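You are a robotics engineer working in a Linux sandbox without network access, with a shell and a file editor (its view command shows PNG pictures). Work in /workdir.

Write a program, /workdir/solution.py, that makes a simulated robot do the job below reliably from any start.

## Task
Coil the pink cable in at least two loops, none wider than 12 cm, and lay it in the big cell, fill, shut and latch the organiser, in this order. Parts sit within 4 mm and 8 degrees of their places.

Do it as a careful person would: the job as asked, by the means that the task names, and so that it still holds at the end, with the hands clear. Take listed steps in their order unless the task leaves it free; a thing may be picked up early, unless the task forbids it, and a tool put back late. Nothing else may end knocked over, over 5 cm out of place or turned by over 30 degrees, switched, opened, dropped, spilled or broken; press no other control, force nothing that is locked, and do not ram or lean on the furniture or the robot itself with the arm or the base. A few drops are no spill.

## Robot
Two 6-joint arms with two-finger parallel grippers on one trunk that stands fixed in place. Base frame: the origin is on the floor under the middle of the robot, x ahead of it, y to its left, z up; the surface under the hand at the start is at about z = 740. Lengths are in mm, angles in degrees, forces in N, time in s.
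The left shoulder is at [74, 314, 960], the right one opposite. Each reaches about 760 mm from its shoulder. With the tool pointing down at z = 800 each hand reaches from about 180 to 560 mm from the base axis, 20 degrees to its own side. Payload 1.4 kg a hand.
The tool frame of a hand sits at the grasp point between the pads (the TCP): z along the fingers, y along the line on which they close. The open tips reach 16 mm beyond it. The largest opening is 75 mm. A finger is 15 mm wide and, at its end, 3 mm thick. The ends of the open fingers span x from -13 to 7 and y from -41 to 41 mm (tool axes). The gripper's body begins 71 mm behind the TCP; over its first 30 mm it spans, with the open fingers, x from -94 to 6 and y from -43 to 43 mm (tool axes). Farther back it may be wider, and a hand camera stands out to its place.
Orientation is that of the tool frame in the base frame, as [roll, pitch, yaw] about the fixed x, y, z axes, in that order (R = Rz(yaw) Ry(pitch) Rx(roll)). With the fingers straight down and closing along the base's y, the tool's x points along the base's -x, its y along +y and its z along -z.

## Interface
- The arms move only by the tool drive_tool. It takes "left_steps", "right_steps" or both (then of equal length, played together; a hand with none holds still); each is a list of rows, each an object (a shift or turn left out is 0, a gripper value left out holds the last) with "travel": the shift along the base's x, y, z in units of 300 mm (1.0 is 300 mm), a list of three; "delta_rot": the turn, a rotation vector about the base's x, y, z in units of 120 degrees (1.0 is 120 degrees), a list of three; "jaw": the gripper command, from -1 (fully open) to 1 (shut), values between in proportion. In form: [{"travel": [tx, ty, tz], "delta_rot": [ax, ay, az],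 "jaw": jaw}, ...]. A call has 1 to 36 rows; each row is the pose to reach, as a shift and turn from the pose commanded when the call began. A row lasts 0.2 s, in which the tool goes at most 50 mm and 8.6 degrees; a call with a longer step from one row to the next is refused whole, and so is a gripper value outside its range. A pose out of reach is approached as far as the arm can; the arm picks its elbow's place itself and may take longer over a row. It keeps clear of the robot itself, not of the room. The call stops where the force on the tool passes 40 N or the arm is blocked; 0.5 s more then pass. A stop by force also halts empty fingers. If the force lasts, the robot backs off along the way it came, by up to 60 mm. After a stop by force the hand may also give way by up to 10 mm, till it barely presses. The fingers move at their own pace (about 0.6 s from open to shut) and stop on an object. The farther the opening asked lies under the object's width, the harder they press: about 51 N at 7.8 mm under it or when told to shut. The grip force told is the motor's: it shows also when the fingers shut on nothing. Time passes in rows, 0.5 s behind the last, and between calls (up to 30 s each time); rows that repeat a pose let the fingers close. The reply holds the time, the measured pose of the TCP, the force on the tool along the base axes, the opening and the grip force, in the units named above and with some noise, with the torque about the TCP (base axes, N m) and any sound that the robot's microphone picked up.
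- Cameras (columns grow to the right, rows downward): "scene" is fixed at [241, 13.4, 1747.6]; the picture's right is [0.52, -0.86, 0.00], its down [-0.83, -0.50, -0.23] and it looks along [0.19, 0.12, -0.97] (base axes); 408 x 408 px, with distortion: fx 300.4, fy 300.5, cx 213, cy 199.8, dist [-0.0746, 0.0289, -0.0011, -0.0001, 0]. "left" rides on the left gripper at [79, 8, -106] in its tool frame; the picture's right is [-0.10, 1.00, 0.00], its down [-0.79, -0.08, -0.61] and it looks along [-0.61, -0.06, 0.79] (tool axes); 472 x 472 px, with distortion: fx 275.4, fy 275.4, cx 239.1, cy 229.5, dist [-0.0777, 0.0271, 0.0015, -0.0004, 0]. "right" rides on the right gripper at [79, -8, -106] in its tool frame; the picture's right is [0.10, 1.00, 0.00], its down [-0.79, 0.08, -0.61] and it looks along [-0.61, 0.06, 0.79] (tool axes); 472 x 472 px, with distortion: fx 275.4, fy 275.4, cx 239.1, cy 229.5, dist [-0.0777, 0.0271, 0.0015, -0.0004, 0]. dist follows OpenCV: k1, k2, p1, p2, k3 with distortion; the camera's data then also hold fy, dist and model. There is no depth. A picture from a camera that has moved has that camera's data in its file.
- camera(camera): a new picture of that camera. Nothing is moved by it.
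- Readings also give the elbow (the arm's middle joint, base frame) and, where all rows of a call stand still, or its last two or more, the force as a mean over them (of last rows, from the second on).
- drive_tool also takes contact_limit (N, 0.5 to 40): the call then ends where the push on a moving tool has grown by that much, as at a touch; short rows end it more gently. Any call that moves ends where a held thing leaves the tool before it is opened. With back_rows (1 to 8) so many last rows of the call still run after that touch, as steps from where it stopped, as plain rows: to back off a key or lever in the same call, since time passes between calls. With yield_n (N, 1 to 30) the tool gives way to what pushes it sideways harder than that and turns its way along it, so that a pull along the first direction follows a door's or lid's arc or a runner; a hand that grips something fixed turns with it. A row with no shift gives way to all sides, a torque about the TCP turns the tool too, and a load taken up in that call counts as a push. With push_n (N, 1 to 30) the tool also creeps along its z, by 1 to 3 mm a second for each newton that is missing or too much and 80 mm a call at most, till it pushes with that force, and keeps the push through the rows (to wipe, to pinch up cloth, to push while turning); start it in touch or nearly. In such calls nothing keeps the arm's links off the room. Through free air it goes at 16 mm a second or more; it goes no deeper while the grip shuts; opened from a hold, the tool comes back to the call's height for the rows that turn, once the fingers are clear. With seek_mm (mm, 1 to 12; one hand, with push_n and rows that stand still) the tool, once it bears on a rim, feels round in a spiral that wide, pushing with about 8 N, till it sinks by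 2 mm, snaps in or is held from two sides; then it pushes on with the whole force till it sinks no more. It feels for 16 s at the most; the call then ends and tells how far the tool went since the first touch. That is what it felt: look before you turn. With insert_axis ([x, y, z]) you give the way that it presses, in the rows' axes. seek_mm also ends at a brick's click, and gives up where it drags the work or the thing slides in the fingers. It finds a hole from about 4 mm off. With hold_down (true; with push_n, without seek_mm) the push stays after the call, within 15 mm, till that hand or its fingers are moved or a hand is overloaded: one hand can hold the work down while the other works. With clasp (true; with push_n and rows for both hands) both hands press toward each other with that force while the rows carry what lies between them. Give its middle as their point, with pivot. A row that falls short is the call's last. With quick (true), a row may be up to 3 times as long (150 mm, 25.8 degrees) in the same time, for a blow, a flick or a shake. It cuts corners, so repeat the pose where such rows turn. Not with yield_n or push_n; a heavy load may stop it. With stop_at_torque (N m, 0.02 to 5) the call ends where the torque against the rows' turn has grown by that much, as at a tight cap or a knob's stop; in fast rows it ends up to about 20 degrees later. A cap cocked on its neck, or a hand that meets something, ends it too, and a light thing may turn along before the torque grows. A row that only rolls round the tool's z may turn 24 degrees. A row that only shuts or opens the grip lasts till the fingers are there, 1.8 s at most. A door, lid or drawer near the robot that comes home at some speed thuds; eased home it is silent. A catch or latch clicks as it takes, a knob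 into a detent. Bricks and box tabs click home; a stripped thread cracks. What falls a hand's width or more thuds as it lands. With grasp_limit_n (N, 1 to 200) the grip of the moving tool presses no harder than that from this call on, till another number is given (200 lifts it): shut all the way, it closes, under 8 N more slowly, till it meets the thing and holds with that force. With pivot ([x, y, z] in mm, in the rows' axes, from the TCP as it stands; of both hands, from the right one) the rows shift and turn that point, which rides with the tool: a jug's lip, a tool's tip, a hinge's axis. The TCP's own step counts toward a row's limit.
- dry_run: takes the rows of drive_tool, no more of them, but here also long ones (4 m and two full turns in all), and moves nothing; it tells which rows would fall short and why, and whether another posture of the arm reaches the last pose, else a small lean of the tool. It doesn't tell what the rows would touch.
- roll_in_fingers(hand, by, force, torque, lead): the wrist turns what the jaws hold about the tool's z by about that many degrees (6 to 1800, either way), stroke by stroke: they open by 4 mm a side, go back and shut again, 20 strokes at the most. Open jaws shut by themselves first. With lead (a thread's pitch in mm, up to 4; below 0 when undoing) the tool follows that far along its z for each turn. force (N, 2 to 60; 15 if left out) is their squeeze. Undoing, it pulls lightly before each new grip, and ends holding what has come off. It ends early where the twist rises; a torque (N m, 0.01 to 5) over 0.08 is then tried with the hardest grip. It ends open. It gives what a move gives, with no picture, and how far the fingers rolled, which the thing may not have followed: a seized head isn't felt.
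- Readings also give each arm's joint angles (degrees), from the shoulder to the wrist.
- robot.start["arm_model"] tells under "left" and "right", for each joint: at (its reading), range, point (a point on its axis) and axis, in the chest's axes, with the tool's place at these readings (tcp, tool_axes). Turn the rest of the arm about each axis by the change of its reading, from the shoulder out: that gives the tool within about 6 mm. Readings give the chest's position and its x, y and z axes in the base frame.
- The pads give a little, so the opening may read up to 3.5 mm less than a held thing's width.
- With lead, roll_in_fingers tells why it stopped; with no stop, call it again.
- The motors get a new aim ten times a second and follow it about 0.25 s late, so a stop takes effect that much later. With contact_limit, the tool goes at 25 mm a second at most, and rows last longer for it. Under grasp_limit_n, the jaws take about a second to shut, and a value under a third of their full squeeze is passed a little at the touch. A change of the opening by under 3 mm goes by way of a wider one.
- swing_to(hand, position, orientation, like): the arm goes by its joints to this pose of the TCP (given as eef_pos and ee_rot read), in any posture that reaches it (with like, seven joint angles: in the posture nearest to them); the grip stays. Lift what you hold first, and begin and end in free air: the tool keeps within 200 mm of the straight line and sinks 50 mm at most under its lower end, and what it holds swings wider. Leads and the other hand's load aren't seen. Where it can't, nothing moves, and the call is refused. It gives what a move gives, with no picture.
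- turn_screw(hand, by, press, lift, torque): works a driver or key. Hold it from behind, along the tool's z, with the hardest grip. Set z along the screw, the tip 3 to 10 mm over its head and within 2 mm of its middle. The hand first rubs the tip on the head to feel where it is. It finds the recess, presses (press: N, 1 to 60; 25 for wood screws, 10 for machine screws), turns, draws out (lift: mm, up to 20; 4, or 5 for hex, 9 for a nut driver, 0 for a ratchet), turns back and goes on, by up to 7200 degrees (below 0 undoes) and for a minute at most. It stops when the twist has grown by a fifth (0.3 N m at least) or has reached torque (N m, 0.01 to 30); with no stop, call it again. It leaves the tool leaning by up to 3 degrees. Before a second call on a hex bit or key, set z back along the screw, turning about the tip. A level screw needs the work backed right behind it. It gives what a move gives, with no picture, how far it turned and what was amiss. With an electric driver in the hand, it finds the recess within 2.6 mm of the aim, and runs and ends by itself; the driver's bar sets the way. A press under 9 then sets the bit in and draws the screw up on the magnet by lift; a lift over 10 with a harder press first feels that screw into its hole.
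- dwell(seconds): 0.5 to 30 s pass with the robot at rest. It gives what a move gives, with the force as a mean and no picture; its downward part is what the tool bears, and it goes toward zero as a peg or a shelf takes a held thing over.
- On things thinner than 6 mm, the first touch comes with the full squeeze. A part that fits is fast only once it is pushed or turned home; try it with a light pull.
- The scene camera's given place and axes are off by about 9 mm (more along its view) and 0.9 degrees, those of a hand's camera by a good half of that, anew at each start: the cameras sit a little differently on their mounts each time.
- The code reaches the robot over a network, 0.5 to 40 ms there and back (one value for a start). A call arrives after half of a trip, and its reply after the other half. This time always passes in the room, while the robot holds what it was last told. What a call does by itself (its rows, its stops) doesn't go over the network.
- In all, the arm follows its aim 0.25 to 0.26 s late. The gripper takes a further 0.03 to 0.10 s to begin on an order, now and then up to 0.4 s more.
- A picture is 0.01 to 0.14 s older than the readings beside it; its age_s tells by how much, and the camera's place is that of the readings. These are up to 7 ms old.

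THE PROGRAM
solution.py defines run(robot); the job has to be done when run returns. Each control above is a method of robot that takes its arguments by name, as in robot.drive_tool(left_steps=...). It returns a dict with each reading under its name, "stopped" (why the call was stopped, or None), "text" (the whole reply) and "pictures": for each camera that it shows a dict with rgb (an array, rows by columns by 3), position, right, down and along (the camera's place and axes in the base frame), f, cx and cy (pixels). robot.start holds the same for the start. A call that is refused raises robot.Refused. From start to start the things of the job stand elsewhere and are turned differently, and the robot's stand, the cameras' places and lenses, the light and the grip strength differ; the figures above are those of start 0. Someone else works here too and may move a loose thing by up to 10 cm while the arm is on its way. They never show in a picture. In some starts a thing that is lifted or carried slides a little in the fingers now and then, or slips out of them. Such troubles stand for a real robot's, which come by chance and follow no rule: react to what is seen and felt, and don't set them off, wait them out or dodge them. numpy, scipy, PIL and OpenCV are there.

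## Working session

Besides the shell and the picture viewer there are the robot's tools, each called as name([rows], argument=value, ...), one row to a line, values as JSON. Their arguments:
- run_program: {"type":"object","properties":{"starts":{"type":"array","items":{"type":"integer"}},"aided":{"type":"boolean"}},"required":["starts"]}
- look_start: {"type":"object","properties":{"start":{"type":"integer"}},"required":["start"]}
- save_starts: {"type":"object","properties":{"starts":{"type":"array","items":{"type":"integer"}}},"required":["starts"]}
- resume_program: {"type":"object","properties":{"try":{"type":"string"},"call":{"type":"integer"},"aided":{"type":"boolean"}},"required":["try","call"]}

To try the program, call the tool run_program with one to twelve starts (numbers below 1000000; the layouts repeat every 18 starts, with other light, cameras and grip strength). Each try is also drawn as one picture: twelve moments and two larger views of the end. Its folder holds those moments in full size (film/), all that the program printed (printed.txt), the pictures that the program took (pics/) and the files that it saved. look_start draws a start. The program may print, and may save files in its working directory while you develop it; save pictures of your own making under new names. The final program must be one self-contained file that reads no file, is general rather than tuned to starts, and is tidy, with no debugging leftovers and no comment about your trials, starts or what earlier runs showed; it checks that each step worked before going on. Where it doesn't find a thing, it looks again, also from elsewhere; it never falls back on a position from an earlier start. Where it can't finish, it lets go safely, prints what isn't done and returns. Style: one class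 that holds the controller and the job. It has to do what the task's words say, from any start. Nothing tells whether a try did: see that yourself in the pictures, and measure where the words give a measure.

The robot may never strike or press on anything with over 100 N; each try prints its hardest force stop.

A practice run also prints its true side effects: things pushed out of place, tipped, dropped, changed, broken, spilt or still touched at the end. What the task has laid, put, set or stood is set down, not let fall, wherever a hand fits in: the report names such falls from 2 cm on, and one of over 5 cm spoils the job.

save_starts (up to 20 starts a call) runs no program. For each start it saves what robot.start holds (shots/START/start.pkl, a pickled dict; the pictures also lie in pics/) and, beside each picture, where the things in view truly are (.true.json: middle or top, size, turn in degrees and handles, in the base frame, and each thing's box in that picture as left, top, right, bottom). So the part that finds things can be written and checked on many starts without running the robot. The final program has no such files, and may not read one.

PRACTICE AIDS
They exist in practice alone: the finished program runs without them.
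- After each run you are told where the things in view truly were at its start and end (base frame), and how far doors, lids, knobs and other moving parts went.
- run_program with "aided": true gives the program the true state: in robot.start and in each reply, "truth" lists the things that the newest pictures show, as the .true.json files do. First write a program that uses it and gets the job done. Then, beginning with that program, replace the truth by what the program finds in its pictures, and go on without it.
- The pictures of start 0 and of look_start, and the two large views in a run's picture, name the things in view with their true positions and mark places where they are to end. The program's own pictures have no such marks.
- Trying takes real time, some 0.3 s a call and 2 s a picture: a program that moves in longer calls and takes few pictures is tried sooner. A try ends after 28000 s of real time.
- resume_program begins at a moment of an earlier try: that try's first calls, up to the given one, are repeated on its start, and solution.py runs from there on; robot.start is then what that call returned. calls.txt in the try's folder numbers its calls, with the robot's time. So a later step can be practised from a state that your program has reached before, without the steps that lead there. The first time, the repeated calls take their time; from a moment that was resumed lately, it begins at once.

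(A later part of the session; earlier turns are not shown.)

View /workdir/v/a.png

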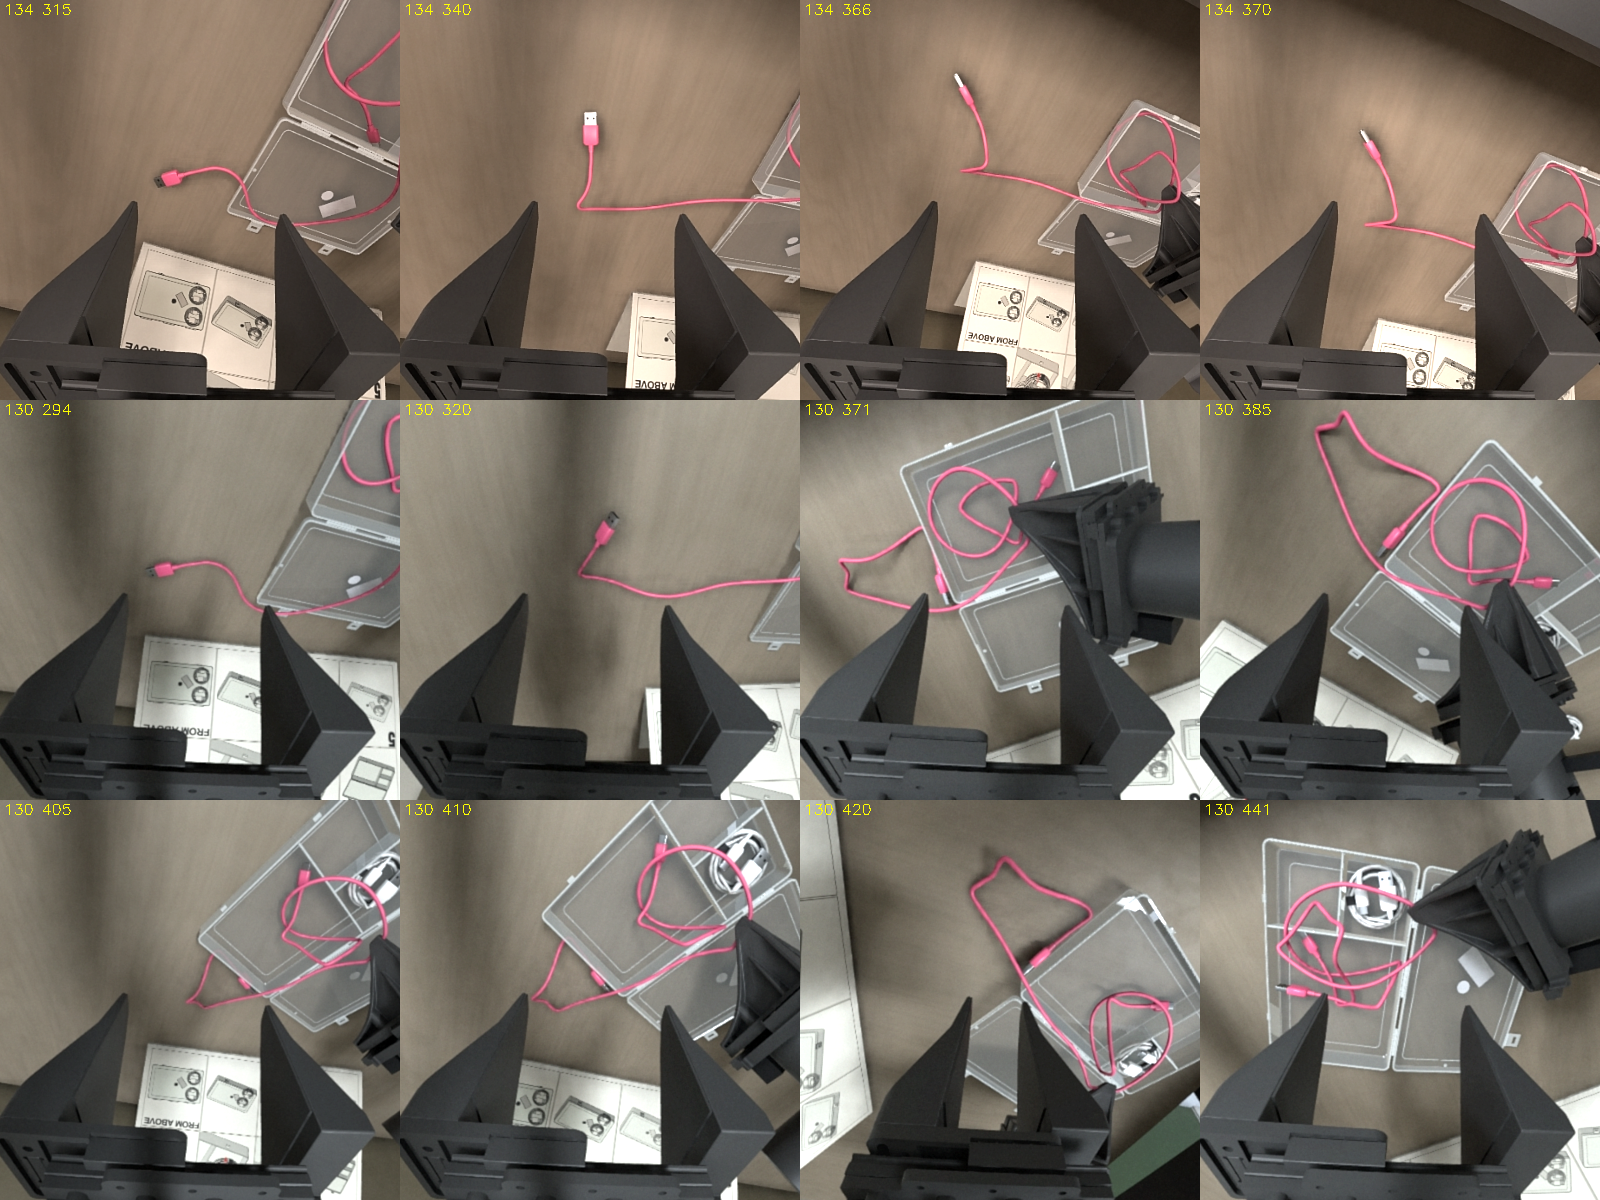

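```bash
cd /workdir; wc -l dev/job.py; sed -n 1,420p dev/job.py
```

```text
1873 dev/job.py
"""Coil the pink cable, pack the cable organiser, shut it and latch it."""
from itertools import product

import cv2
import numpy as np
from scipy import ndimage as ndi
from scipy.spatial.transform import Rotation

HANDS = ('left', 'right')
SIDE = {'left': 1, 'right': -1}
OTHER = {'left': 'right', 'right': 'left'}
JOINTS = [0, 1, 3, 4, 5, 6]         # the joints that move, among the seven readings
TABLE = 740.0
RIM = 767.0                         # top of the organiser's walls
TIP = 16.0                          # the fingertips reach this far beyond the TCP
CAMERA = np.array([79.0, 0.0, -106.0])
HINGE = 66.0                        # behind the middle of the big cell
LID_OPEN = 188.4
PAD = np.array([0.0, 0.0, 13.0])    # where the fingertips pinch, in the tool frame
CABLE = 885.0
ELBOW_BENT = 34.0                   # the least bend of the elbow that keeps the arm from being stretched
MAP_CENTRE, MAP_HALF = np.array([400.0, -180.0]), np.array([280, 460])
OUTLINE = np.array([[90, 7, -126], [90, -7, -126], [-88, 46, -72], [-88, -46, -72], [-3, 51, -56], [-3, -51, -56],
                    [0, 22, 5], [0, -22, 5], [-57, 27, -173], [-57, -27, -173], [-100, 0, -165]], float)
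BALLS = np.array([[-3, 0, 8, 12], [-12, 0, -15, 20], [-25, 0, -42, 30], [-15, 22, -86, 25], [-15, -22, -86, 25],
                  [-70, 22, -86, 25], [-70, -22, -86, 25], [-44, 0, -135, 42], [-44, 0, -190, 45], [-95, 0, -165, 35],
                  [-44, 0, -250, 45], [85, 0, -118, 28], [40, 0, -115, 20]], float)
FINGER = np.array([[7, 39, 16], [7, 55, -40], [7, 60, -60], [-60, 38, -60], [-9, 38, 14]], float)
LEANS = np.array([lean for lean in product(range(-48, 49, 8), repeat=2) if np.hypot(*lean) < 52])
MIDDLE = 408.0
WHITE_PLUG = np.array([-3.5, 11.3, 752.0])      # where the white cable is gripped, from its middle
HOLES = np.array([14.5, 11.5, 758.0])           # between the two holes in that plug's shell
LATCHES = {'left': 89.0, 'right': -23.0}        # how far left of the big cell each hand's latch sits
SMALL_CELL = np.array([100.5, -31.5, 0.0])      # the empty one, as (left, back) from the big cell
RELEASE = np.array([-1.1, 1.5, 0.0])            # makes up for how the white cable shifts as it is let go
PITCH = -12                         # how the left hand leans as it takes the middle of the cable
PLUG_WIDTH = {1: 11.0, -1: 16.5}    # of the half that is laid round to the left, and of the other
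LOBES = {1: dict(kinks=((40, 138), (102, 121), (164, 121)), grip=136, drop=-77, aside=-15, anchor=(55, 25, 45), yaw=12,
                 hold=((50, 34), (52, 20), (32, 19)),
                 path=[(45, -47, 202, 295), (55, 8, 165, 490), (41, -9, 131, 478), (-10, -44, 107, 507), (1, -35, 16, 437), (-16, 17, 12, 503)]),
         -1: dict(kinks=((34, 150), (88, 134), (152, 121)), grip=128, drop=-85, aside=14, anchor=(8, 20, 45), yaw=32,
                  hold=((54, 39), (52, 20), (28, 15)),
                  path=[(24, -25, 231, 297), (5, -19, 167, 412), (-7, -59, 79, 396), (-67, 22, 70, 406), (-62, 17, 82, 439), (-20, 1, 10, 424)])}


def turn(axis, degrees):
    """Rotation matrix about 'x', 'y', 'z' or a unit vector."""
    axis = np.eye(3)['xyz'.index(axis)] if isinstance(axis, str) else np.asarray(axis, float)
    x, y, z = axis
    cross = np.array([[0, -z, y], [z, 0, -x], [-y, x, 0]])
    angle = np.radians(degrees)
    return np.eye(3) + np.sin(angle) * cross + (1 - np.cos(angle)) * cross @ cross


def spin(vector):
    """Rotation matrix of a rotation vector in degrees."""
    return Rotation.from_rotvec(vector, degrees=True).as_matrix()


def twist(matrix):
    """Rotation vector, in degrees, of a rotation matrix."""
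    return Rotation.from_matrix(matrix).as_rotvec(degrees=True)


def facing(yaw, lean=0.0, roll=0.0):
    """Tool axes with the fingers down, the camera behind them as seen along yaw, and the tips leaning ahead."""
    return turn('z', yaw) @ turn('y', -lean) @ turn('x', roll) @ np.diag([-1.0, 1.0, -1.0])


def heading(degrees):
    return np.array([np.cos(np.radians(degrees)), np.sin(np.radians(degrees))])


def bearing(vector):
    return np.degrees(np.arctan2(vector[1], vector[0]))


def wrap(degrees):
    return (degrees + 180.0) % 360.0 - 180.0


def lid_point(along, depth, angle=LID_OPEN):
    """(back, height) of a point of the lid, `along` from the hinge and `depth` outside its rim."""
    c, s = heading(angle)
    return HINGE - along * c + depth * s, RIM + along * s + depth * c


def frame(right, left, near, far):
    """The four sides of a rectangle that runs from right to left, and between two (back, height) points."""
    near, far = np.array(near, float), np.array(far, float)
    trim = 4 * (far - near) / np.linalg.norm(far - near)
    return [((right + 4, *near), (left - 4, *near)), ((right + 4, *far), (left - 4, *far)),
            ((right, *(near + trim)), (right, *(far - trim))), ((left, *(near + trim)), (left, *(far - trim)))]


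def lid_lines(angle):
    """Bright lines of the lid: its rim, and the ridge on its top."""
    return np.array(frame(-67, 133.2, lid_point(2.2, 0.9, angle), lid_point(127.4, 0.9, angle))
                    + frame(-54.9, 121.6, lid_point(12.5, 7, angle), lid_point(116.5, 7, angle)))


def organiser_lines():
    """Bright lines of the open organiser as (left, back, height) from the middle of the big cell."""
    lines = frame(-67, 133.5, (-63, RIM), (63, RIM))
    lines += [((66.9, -61, 766.2), (66.9, 61, 766.2)), ((69, 0, 766.2), (131.5, 0, 766.2))]
    lines += frame(-54.9, 121.6, (-50.6, 741.2), (50.6, 741.2))
    return np.vstack([lines, lid_lines(LID_OPEN)])


def bundle_pattern():
    """Points on and round the strapped white cable, as (left, back, height) from its middle, and how bright each is."""
    left, back = np.mgrid[-32:33, -32:33].reshape(2, -1) * 1.0
    radius = np.hypot(left, back)
    shade, height = np.select([radius < 17, radius < 26.5], [0.15, 0.65], 0.3), np.where(radius < 28, 750.0, 747.0)
    for right_end, left_end, front, rear, top, bright in ((-4, 4, -26, -17, 752, 0.0), (-13, 7, 2, 18, 758.5, 1.0),
                                                          (8, 19, 4, 15, 758, 0.25), (-22, -13, 8, 11, 757, 0.9),
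                                                          (-7, 8, -18, -8, 758, 1.0), (-13, -8, -17, -9, 757, 0.25),
                                                          (8, 18, -15, -12, 757, 0.9)):
        inside = (left >= right_end) & (left <= left_end) & (back >= front) & (back <= rear)
        shade[inside], height[inside] = bright, top
    return np.c_[left - 1, back + 1, height][radius < 32], shade[radius < 32]


BUNDLE, BUNDLE_SHADE = bundle_pattern()
LINES = organiser_lines()
RIM_LINES, BODY_LINES = 6, 10       # how many of the lines belong to the rim, and to the body


class Job:
    """The controller of the two arms and the job that they do."""

    class Failed(Exception):
        """A step could not be finished."""

    def __init__(self, robot):
        self.robot = robot
        self.reply = robot.start
        chest = np.array(robot.start['chest position'], float)
        self.arm = {}
        for hand in HANDS:
            model = robot.start['arm_model'][hand]
            axes = np.array(model['axis'], float)[JOINTS]
            self.arm[hand] = dict(
                at=np.array(model['at'], float)[JOINTS], range=np.array(model['range'], float)[JOINTS],
                points=np.array(model['point'], float)[JOINTS] + chest,
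                axes=axes / np.linalg.norm(axes, axis=1)[:, None], tcp=np.array(model['tcp'], float) + chest,
                tool=Rotation.from_matrix(np.array(model['tool_axes'], float).T).as_matrix())
        self.error = {hand: np.zeros(12) for hand in HANDS}     # joint offsets; camera shift and turn on its mount
        self.command, self.target, self.aims = {}, {}, {}       # where each hand was sent: as read, truly, as joints
        for hand in HANDS:
            self.resume(hand)
        self.level = {hand: 0.0 for hand in HANDS}              # how much higher than reckoned the tips touch
        self.clicks = 0                                         # how many clicks have been heard
        self.lift = 0.0                                         # how much higher than it is the organiser last looked
        self.kinks = {1: [], -1: []}                            # where each half of the pink cable has been bent
        self.hooks = {}                                         # how a half's end was laid down, as points from its plug on
        self.ends = {}                                          # where the plug of each half is thought to be
        self.box = None                                         # x, y of the big cell and the heading of its back

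    # ---------------------------------------------------------------- kinematics

    def chain(self, hand, angles):
        """Tool pose at these joint angles, with a point on each joint's axis and that axis."""
        arm = self.arm[hand]
        rot, shift, points, axes = np.eye(3), np.zeros(3), [], []
        for point, axis, change in zip(arm['points'], arm['axes'], angles - arm['at']):
            points.append(rot @ point + shift)
            axes.append(rot @ axis)
            step = turn(axis, change)
            shift = rot @ (point - step @ point) + shift
            rot = rot @ step
        return rot @ arm['tcp'] + shift, rot @ arm['tool'], np.array(points), np.array(axes)

    def solve(self, hand, pos, rot, margin=2.0, seed=None, loose=False):
        """Joint readings that truly put the tool at this pose, or None; if loose, as near to the pose as they get."""
        arm, offset, lever = self.arm[hand], self.error[hand][:6], 60 if loose else 150
        low, high = np.maximum(arm['range'][:, 0] + margin, [-180, -180, ELBOW_BENT, -180, 0, -180]), arm['range'][:, 1] - margin
        if seed is None:
            base = bearing(pos[:2] - arm['points'][0, :2]) * arm['axes'][0, 2]
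            wrist = wrap(bearing(-rot[:2, 0]) - base * arm['axes'][0, 2]) * np.sign(arm['axes'][5, 2])
            seed = [base, 25, 95, 55, 90, wrist]
        angles = np.clip(seed, low, high)
        for _ in range(30):
            p, r, points, axes = self.chain(hand, angles + offset)
            miss = np.r_[pos - p, np.radians(twist(rot @ r.T)) * lever]
            size = np.linalg.norm(miss)
            if size < 0.1:
                return angles
            jac = np.vstack([np.cross(axes, p - points).T, axes.T * lever])
            pull = jac.T @ miss
            jac[:, (angles <= low) & (pull < 0) | (angles >= high) & (pull > 0)] = 0
            step = np.linalg.solve(jac.T @ jac + (400 if loose else 25) * np.eye(6), jac.T @ miss * min(1, 100 / size))
            angles = np.clip(angles + np.degrees(step), low, high)
        return angles if loose else None

    def reachable(self, hand, pos, rot, margin=4.0):
        """Whether the arm reaches this pose with the hand clear of the robot's platform and of the other hand."""
        if self.platform_gap(pos, rot) < -8 or self.hand_gap(pos, rot, *self.pose(OTHER[hand])) < 10:
            return False
        angles = self.solve(hand, np.asarray(pos, float), rot, margin)
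        if angles is None:
            return False
        read = self.chain(hand, angles)[:2]
        return self.platform_gap(*read) > 4 and self.hand_gap(*read, *self.reading(OTHER[hand])) > 18

    @staticmethod
    def platform_gap(pos, rot):
        points = pos + OUTLINE @ rot.T
        return np.hypot(np.maximum(points[:, 0] - 143, 0), np.maximum(np.abs(points[:, 2] - 827) - 25, 0)).min() - 34

    @staticmethod
    def hand_gap(pos, rot, other_pos, other_rot):
        ours, theirs = pos + BALLS[:, :3] @ rot.T, other_pos + BALLS[:, :3] @ other_rot.T
        return (np.linalg.norm(ours[:, None] - theirs, axis=2) - BALLS[:, 3:] - BALLS[:, 3]).min()

    def angles(self, hand):
        return np.array(self.reply[hand + '_joint angles'], float)[JOINTS]

    def reading(self, hand):
        return (np.array(self.reply[hand + '_eef_pos'], float),
                Rotation.from_euler('xyz', self.reply[hand + '_ee_rot'], degrees=True).as_matrix())

    def corrected(self, hand, angles, pos, rot):
        """Where something on the hand truly is that is read at this pose."""
        p0, r0, _, _ = self.chain(hand, angles)
        p1, r1, _, _ = self.chain(hand, angles + self.error[hand][:6])
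        fix = r1 @ r0.T
        return p1 + fix @ (pos - p0), fix @ rot

    def pose(self, hand):
        return self.corrected(hand, self.angles(hand), *self.reading(hand))

    def opening(self, hand):
        return self.reply[hand + '_grip_width']

    # ---------------------------------------------------------------- motion

    def swivel(self, hand, angles):
        """How far the first and the last joint together turn a hand about the vertical."""
        signs = np.sign(self.arm[hand]['axes'][:, 2])
        return angles[0] * signs[0] + angles[5] * signs[5]

    def path(self, hand, start, pos, rot, step, angle):
        """Joint readings along the way to a true pose: on a straight line if the arm allows, else by the joints."""
        end = self.solve(hand, pos, rot, 1.5)
        if end is None:
            end = self.solve(hand, pos, rot, 1.5, start, loose=True)
        (p0, r0, _, _), (p1, r1, _, _) = (self.chain(hand, angles + self.error[hand][:6]) for angles in (start, end))
        total = r1 @ r0.T
        yaw = bearing([total[0, 0] + total[1, 1], total[1, 0] - total[0, 1]])
        wanted = self.swivel(hand, end) - self.swivel(hand, start)
        yaw = wanted + wrap(yaw - wanted)       # the way round that the wrist's range allows
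        tilt = twist(turn('z', -yaw) @ total)
        swing = np.hypot(abs(yaw) + abs(tilt[2]), np.linalg.norm(tilt[:2]))
        shares = np.linspace(0, 1, int(max(np.linalg.norm(p1 - p0) / step, swing / angle)) + 2)[1:]
        plain = start + shares[:, None] * (end - start)
        straight = [self.solve(hand, p0 + (p1 - p0) * share, turn('z', yaw * share) @ spin(tilt * share) @ r0, 1.0, seed)
                    for share, seed in zip(shares, plain)]
        return list(plain) if any(angles is None for angles in straight) else straight

    def drive(self, hand, *goals, step=45.0, angle=8.0, jaw=None, hold=0, **options):
        """Take a hand through true poses (position, axes), then hold for some rows; False if it stops or falls short."""
        way, poses = [self.aims[hand]], [self.command[hand]]
        for pos, rot in goals:
            way += self.path(hand, way[-1], np.array(pos, float), rot, step, angle)
        for angles in way[1:]:
            (p0, r0), (p1, r1, _, _) = poses[-1], self.chain(hand, angles)
            p1[0] += max(0.0, 4 - self.platform_gap(p1, r1))
            swing = twist(r1 @ r0.T)
            count = int(max(np.linalg.norm(p1 - p0) / 49.5, np.linalg.norm(swing) / 8.5)) + 1
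            poses += [(p0 + (p1 - p0) * share, spin(swing * share) @ r0) for share in np.arange(1, count + 1) / count]
        self.aims[hand], self.target[hand] = way[-1], self.chain(hand, way[-1] + self.error[hand][:6])[:2]
        poses = poses[1:] + poses[-1:] * hold
        grip = {} if jaw is None else {'jaw': float(np.clip(1 - jaw / 37.5, -1, 1))}
        for part in np.array_split(np.arange(len(poses)), (len(poses) + 21) // 22):
            p0, r0 = self.command[hand]
            rows = [dict(travel=list((poses[k][0] - p0) / 300), delta_rot=list(twist(poses[k][1] @ r0.T) / 120), **grip)
                    for k in part]
            self.reply = self.robot.drive_tool(**{hand + '_steps': rows}, **options)
            self.command[hand] = poses[part[-1]]
            self.clicks += self.reply['text'].count('click')
            self.heard()
            behind = np.linalg.norm(self.reading(hand)[0] - self.command[hand][0])
            if self.reply['stopped'] or 'out of reach' in self.reply['text'] or behind > 45:
                self.note('short:', round(behind), [l[l.find('row'):] for l in self.reply['text'].split('\n') if 'row' in l])
                self.resume(hand)
                return False
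        return True

    def resume(self, hand):
        """Take the place where a hand stands as the one that it was sent to."""
        self.command[hand], self.target[hand], self.aims[hand] = self.reading(hand), self.pose(hand), self.angles(hand)

    def move(self, hand, pos=None, rot=None, **options):
        pos = self.target[hand][0] if pos is None else pos
        rot = self.target[hand][1] if rot is None else rot
        return self.drive(hand, (pos, rot), **options)

    def grip(self, hand, width, hold=0, **options):
        """Open to this width; 0 shuts the fingers with their full squeeze."""
        return self.move(hand, jaw=width, hold=hold, **options)

    def park(self, hand):
        """Take a hand up and out to its own side."""
        pos, home = self.pose(hand)[0], np.array([280, 440 * SIDE[hand], 950])
        if pos[2] < 880:
            self.rise(hand, 890)
        if np.linalg.norm(self.target[hand][0] - home) > 1:
            self.move(hand, home, facing(10 * SIDE[hand]))

    def rise(self, hand, height):
        """Go straight up to this height."""
        return self.move(hand, np.r_[self.target[hand][0][:2], height])

    def tip(self, hand):
        pos, rot = self.pose(hand)
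        return pos + rot @ PAD

    def resting(self, hand, point, rot, width, surface):
        """Place of the TCP with the pads round a point and the lowest corner of the fingers on a surface."""
        low = TIP * -rot[2, 2] + 6 * abs(rot[2, 0]) + width / 2 * abs(rot[2, 1])
        return np.r_[np.asarray(point)[:2] - (rot @ PAD)[:2], surface + low + self.level[hand]]

    def lower(self, hand, pos, firmly):
        """Go down to a place, or onto what is just above it; gives how far above it that is, and the joints' give."""
        self.move(hand, pos + [0, 0, 9], step=20)
        lag, above = np.clip(self.pose(hand)[0] - self.target[hand][0], -8, 8), np.inf
        for deeper in (4, 8, 12, 16, 20)[:5 if firmly else 3]:
            self.move(hand, pos - lag - [0, 0, deeper], step=5, hold=1)
            before, above = above, self.pose(hand)[0][2] - pos[2]
            if before - above < 1.6 if firmly else above + deeper > 2.0:
                break
        return above, lag

    def pinch(self, hand, point, rot, width, surface=TABLE, firmly=True, gently=False):
        """Set the open fingertips lightly on the surface round a point and shut them; gives the opening."""
        pos = self.resting(hand, point, rot, width, surface)
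        self.move(hand, pos + [0, 0, 45], rot, jaw=width)
        above, lag = self.lower(hand, pos, firmly)
        self.level[hand] += np.clip(above, -4, 1) * firmly
        if gently:
            self.move(hand, pos - lag + [0, 0, min(above, 1) - 2], jaw=0, hold=5, grasp_limit_n=5)
        shut = 0 if gently or rot[2, 2] < -0.94 else 1.3        # leaning tips would crush a cable into their corner
        self.move(hand, pos - lag + [0, 0, min(above, 1) - 2 - firmly], jaw=shut, hold=3, grasp_limit_n=200)
        return self.opening(hand)

    # ---------------------------------------------------------------- pictures

    def picture(self, hand):
        """A picture of a hand's camera with the joint readings that go with it."""
        self.reply = {**self.reply, **self.robot.camera(camera=hand)}
        shot = self.reply['pictures'][hand]
        rgb = np.asarray(shot['rgb'], np.float32)
        view = dict(hand=hand, rgb=rgb, angles=self.angles(hand), tool=self.reading(hand),
                    focal=np.array([shot['f'], shot['fy']]), middle=np.array([shot['cx'], shot['cy']]),
                    dist=np.array(shot['dist'], float), pos=np.array(shot['position'], float),
                    rot=np.array([shot['right'], shot['down'], shot['along']], float).T,
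                    pink=3 * (rgb @ np.float32([1, -1.5, 0.5])) / (rgb.sum(2) + 30),
                    bright=np.log(cv2.GaussianBlur(0.6 * rgb[..., 2] + 0.4 * rgb[..., 1], (0, 0), 0.7) + 25))
        pos, rot = self.pose(hand)
        for side in (-1, 1) if self.opening(hand) > 70 else ():
            cv2.fillConvexPoly(view['pink'], np.int32(self.project(view, pos + FINGER * [1, side, 1] @ rot.T)), np.nan)
        return view

    def camera(self, view):
        """True place and axes of the camera that took a view."""
        hand, error = view['hand'], self.error[view['hand']]
        pos, rot = self.corrected(hand, view['angles'], view['pos'], view['rot'])
        tool = self.chain(hand, view['angles'] + error[:6])[1]
        return pos + tool @ error[6:9], spin(tool @ error[9:]) @ rot

    def project(self, view, points, camera=None):
        """Pixels of points in the base frame; those out of sight land outside the picture."""
        pos, rot = camera or self.camera(view)
        local = (np.asarray(points, float) - pos) @ rot
        x, y = (local[..., k] / np.maximum(local[..., 2], 1e-3) for k in (0, 1))
        r2 = np.minimum(x * x + y * y, 3.0)
        k1, k2, p1, p2, k3 = view['dist']
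        radial = 1 + r2 * (k1 + r2 * (k2 + r2 * k3))
        bent = np.stack([x * radial + 2 * p1 * x * y + p2 * (r2 + 2 * x * x),
                         y * radial + 2 * p2 * x * y + p1 * (r2 + 2 * y * y)], -1)
        return np.where((r2 < 3.0)[..., None], bent * view['focal'] + view['middle'], -99.0)

    def overhead(self, view, layer, centre, half, height, yaw=0.0, cell=1.0, fill=0.0):
        """A layer of a view on a level plane: rows run along yaw, columns to the left of it."""
        rows, cols = (np.arange(-(n // cell), n // cell + 1) * cell for n in np.broadcast_to(half, 2))
        flat = centre[:2] + rows[:, None, None] * heading(yaw) + cols[None, :, None] * heading(yaw + 90)
        pixels = self.project(view, np.dstack([flat, height(flat) if callable(height) else np.full(flat.shape[:2], height)])).astype(np.float32)
        return cv2.remap(layer, pixels[..., 0], pixels[..., 1], cv2.INTER_LINEAR, borderValue=fill)

    def aim(self, hand, point, yaw=0.0, lean=0.0, roll=0.0, height=920.0, tilt=np.eye(3)):
        """A reachable pose, leaning more if need be, whose camera has the point in the clear part of its picture."""
        for extra in (0, 10, 20, 30, 40):
            rot = tilt @ facing(yaw, lean + extra, roll)
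            eye, ray = rot @ CAMERA, rot @ np.array([-0.28, 0.0, 0.96])
            pos = np.r_[point[:2] - eye[:2] + ray[:2] * (height + eye[2] - TABLE) / ray[2], height]
            if (pos + rot @ [-130, 0, -130])[0] < 570 and self.reachable(hand, pos, rot):
                return pos, rot
        return None

    def look(self, hand, point, **how):
        """A picture of a place on the table, or None if the hand cannot take it that way."""
        goal = self.aim(hand, np.asarray(point, float), **how)
        if goal is None or not self.move(hand, *goal, jaw=75, hold=1):
            return None
        return self.picture(hand)

    def radial(self, hand, point):
        """Heading from the arm's first axis to a point."""
        return bearing(np.asarray(point)[:2] - self.arm[hand]['points'][0, :2])

    # ---------------------------------------------------------------- the organiser and the calibration

    def placed(self, points, box=None):
        """Base-frame place of (left, back, height) points of the organiser."""
        box = self.box if box is None else box
        points = np.asarray(points, float)
        flat = box[:2] + points[..., :1] * heading(box[2] + 90) + points[..., 1:2] * heading(box[2])
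        return np.concatenate([flat, points[..., 2:] + sum(box[3:])], -1)
```

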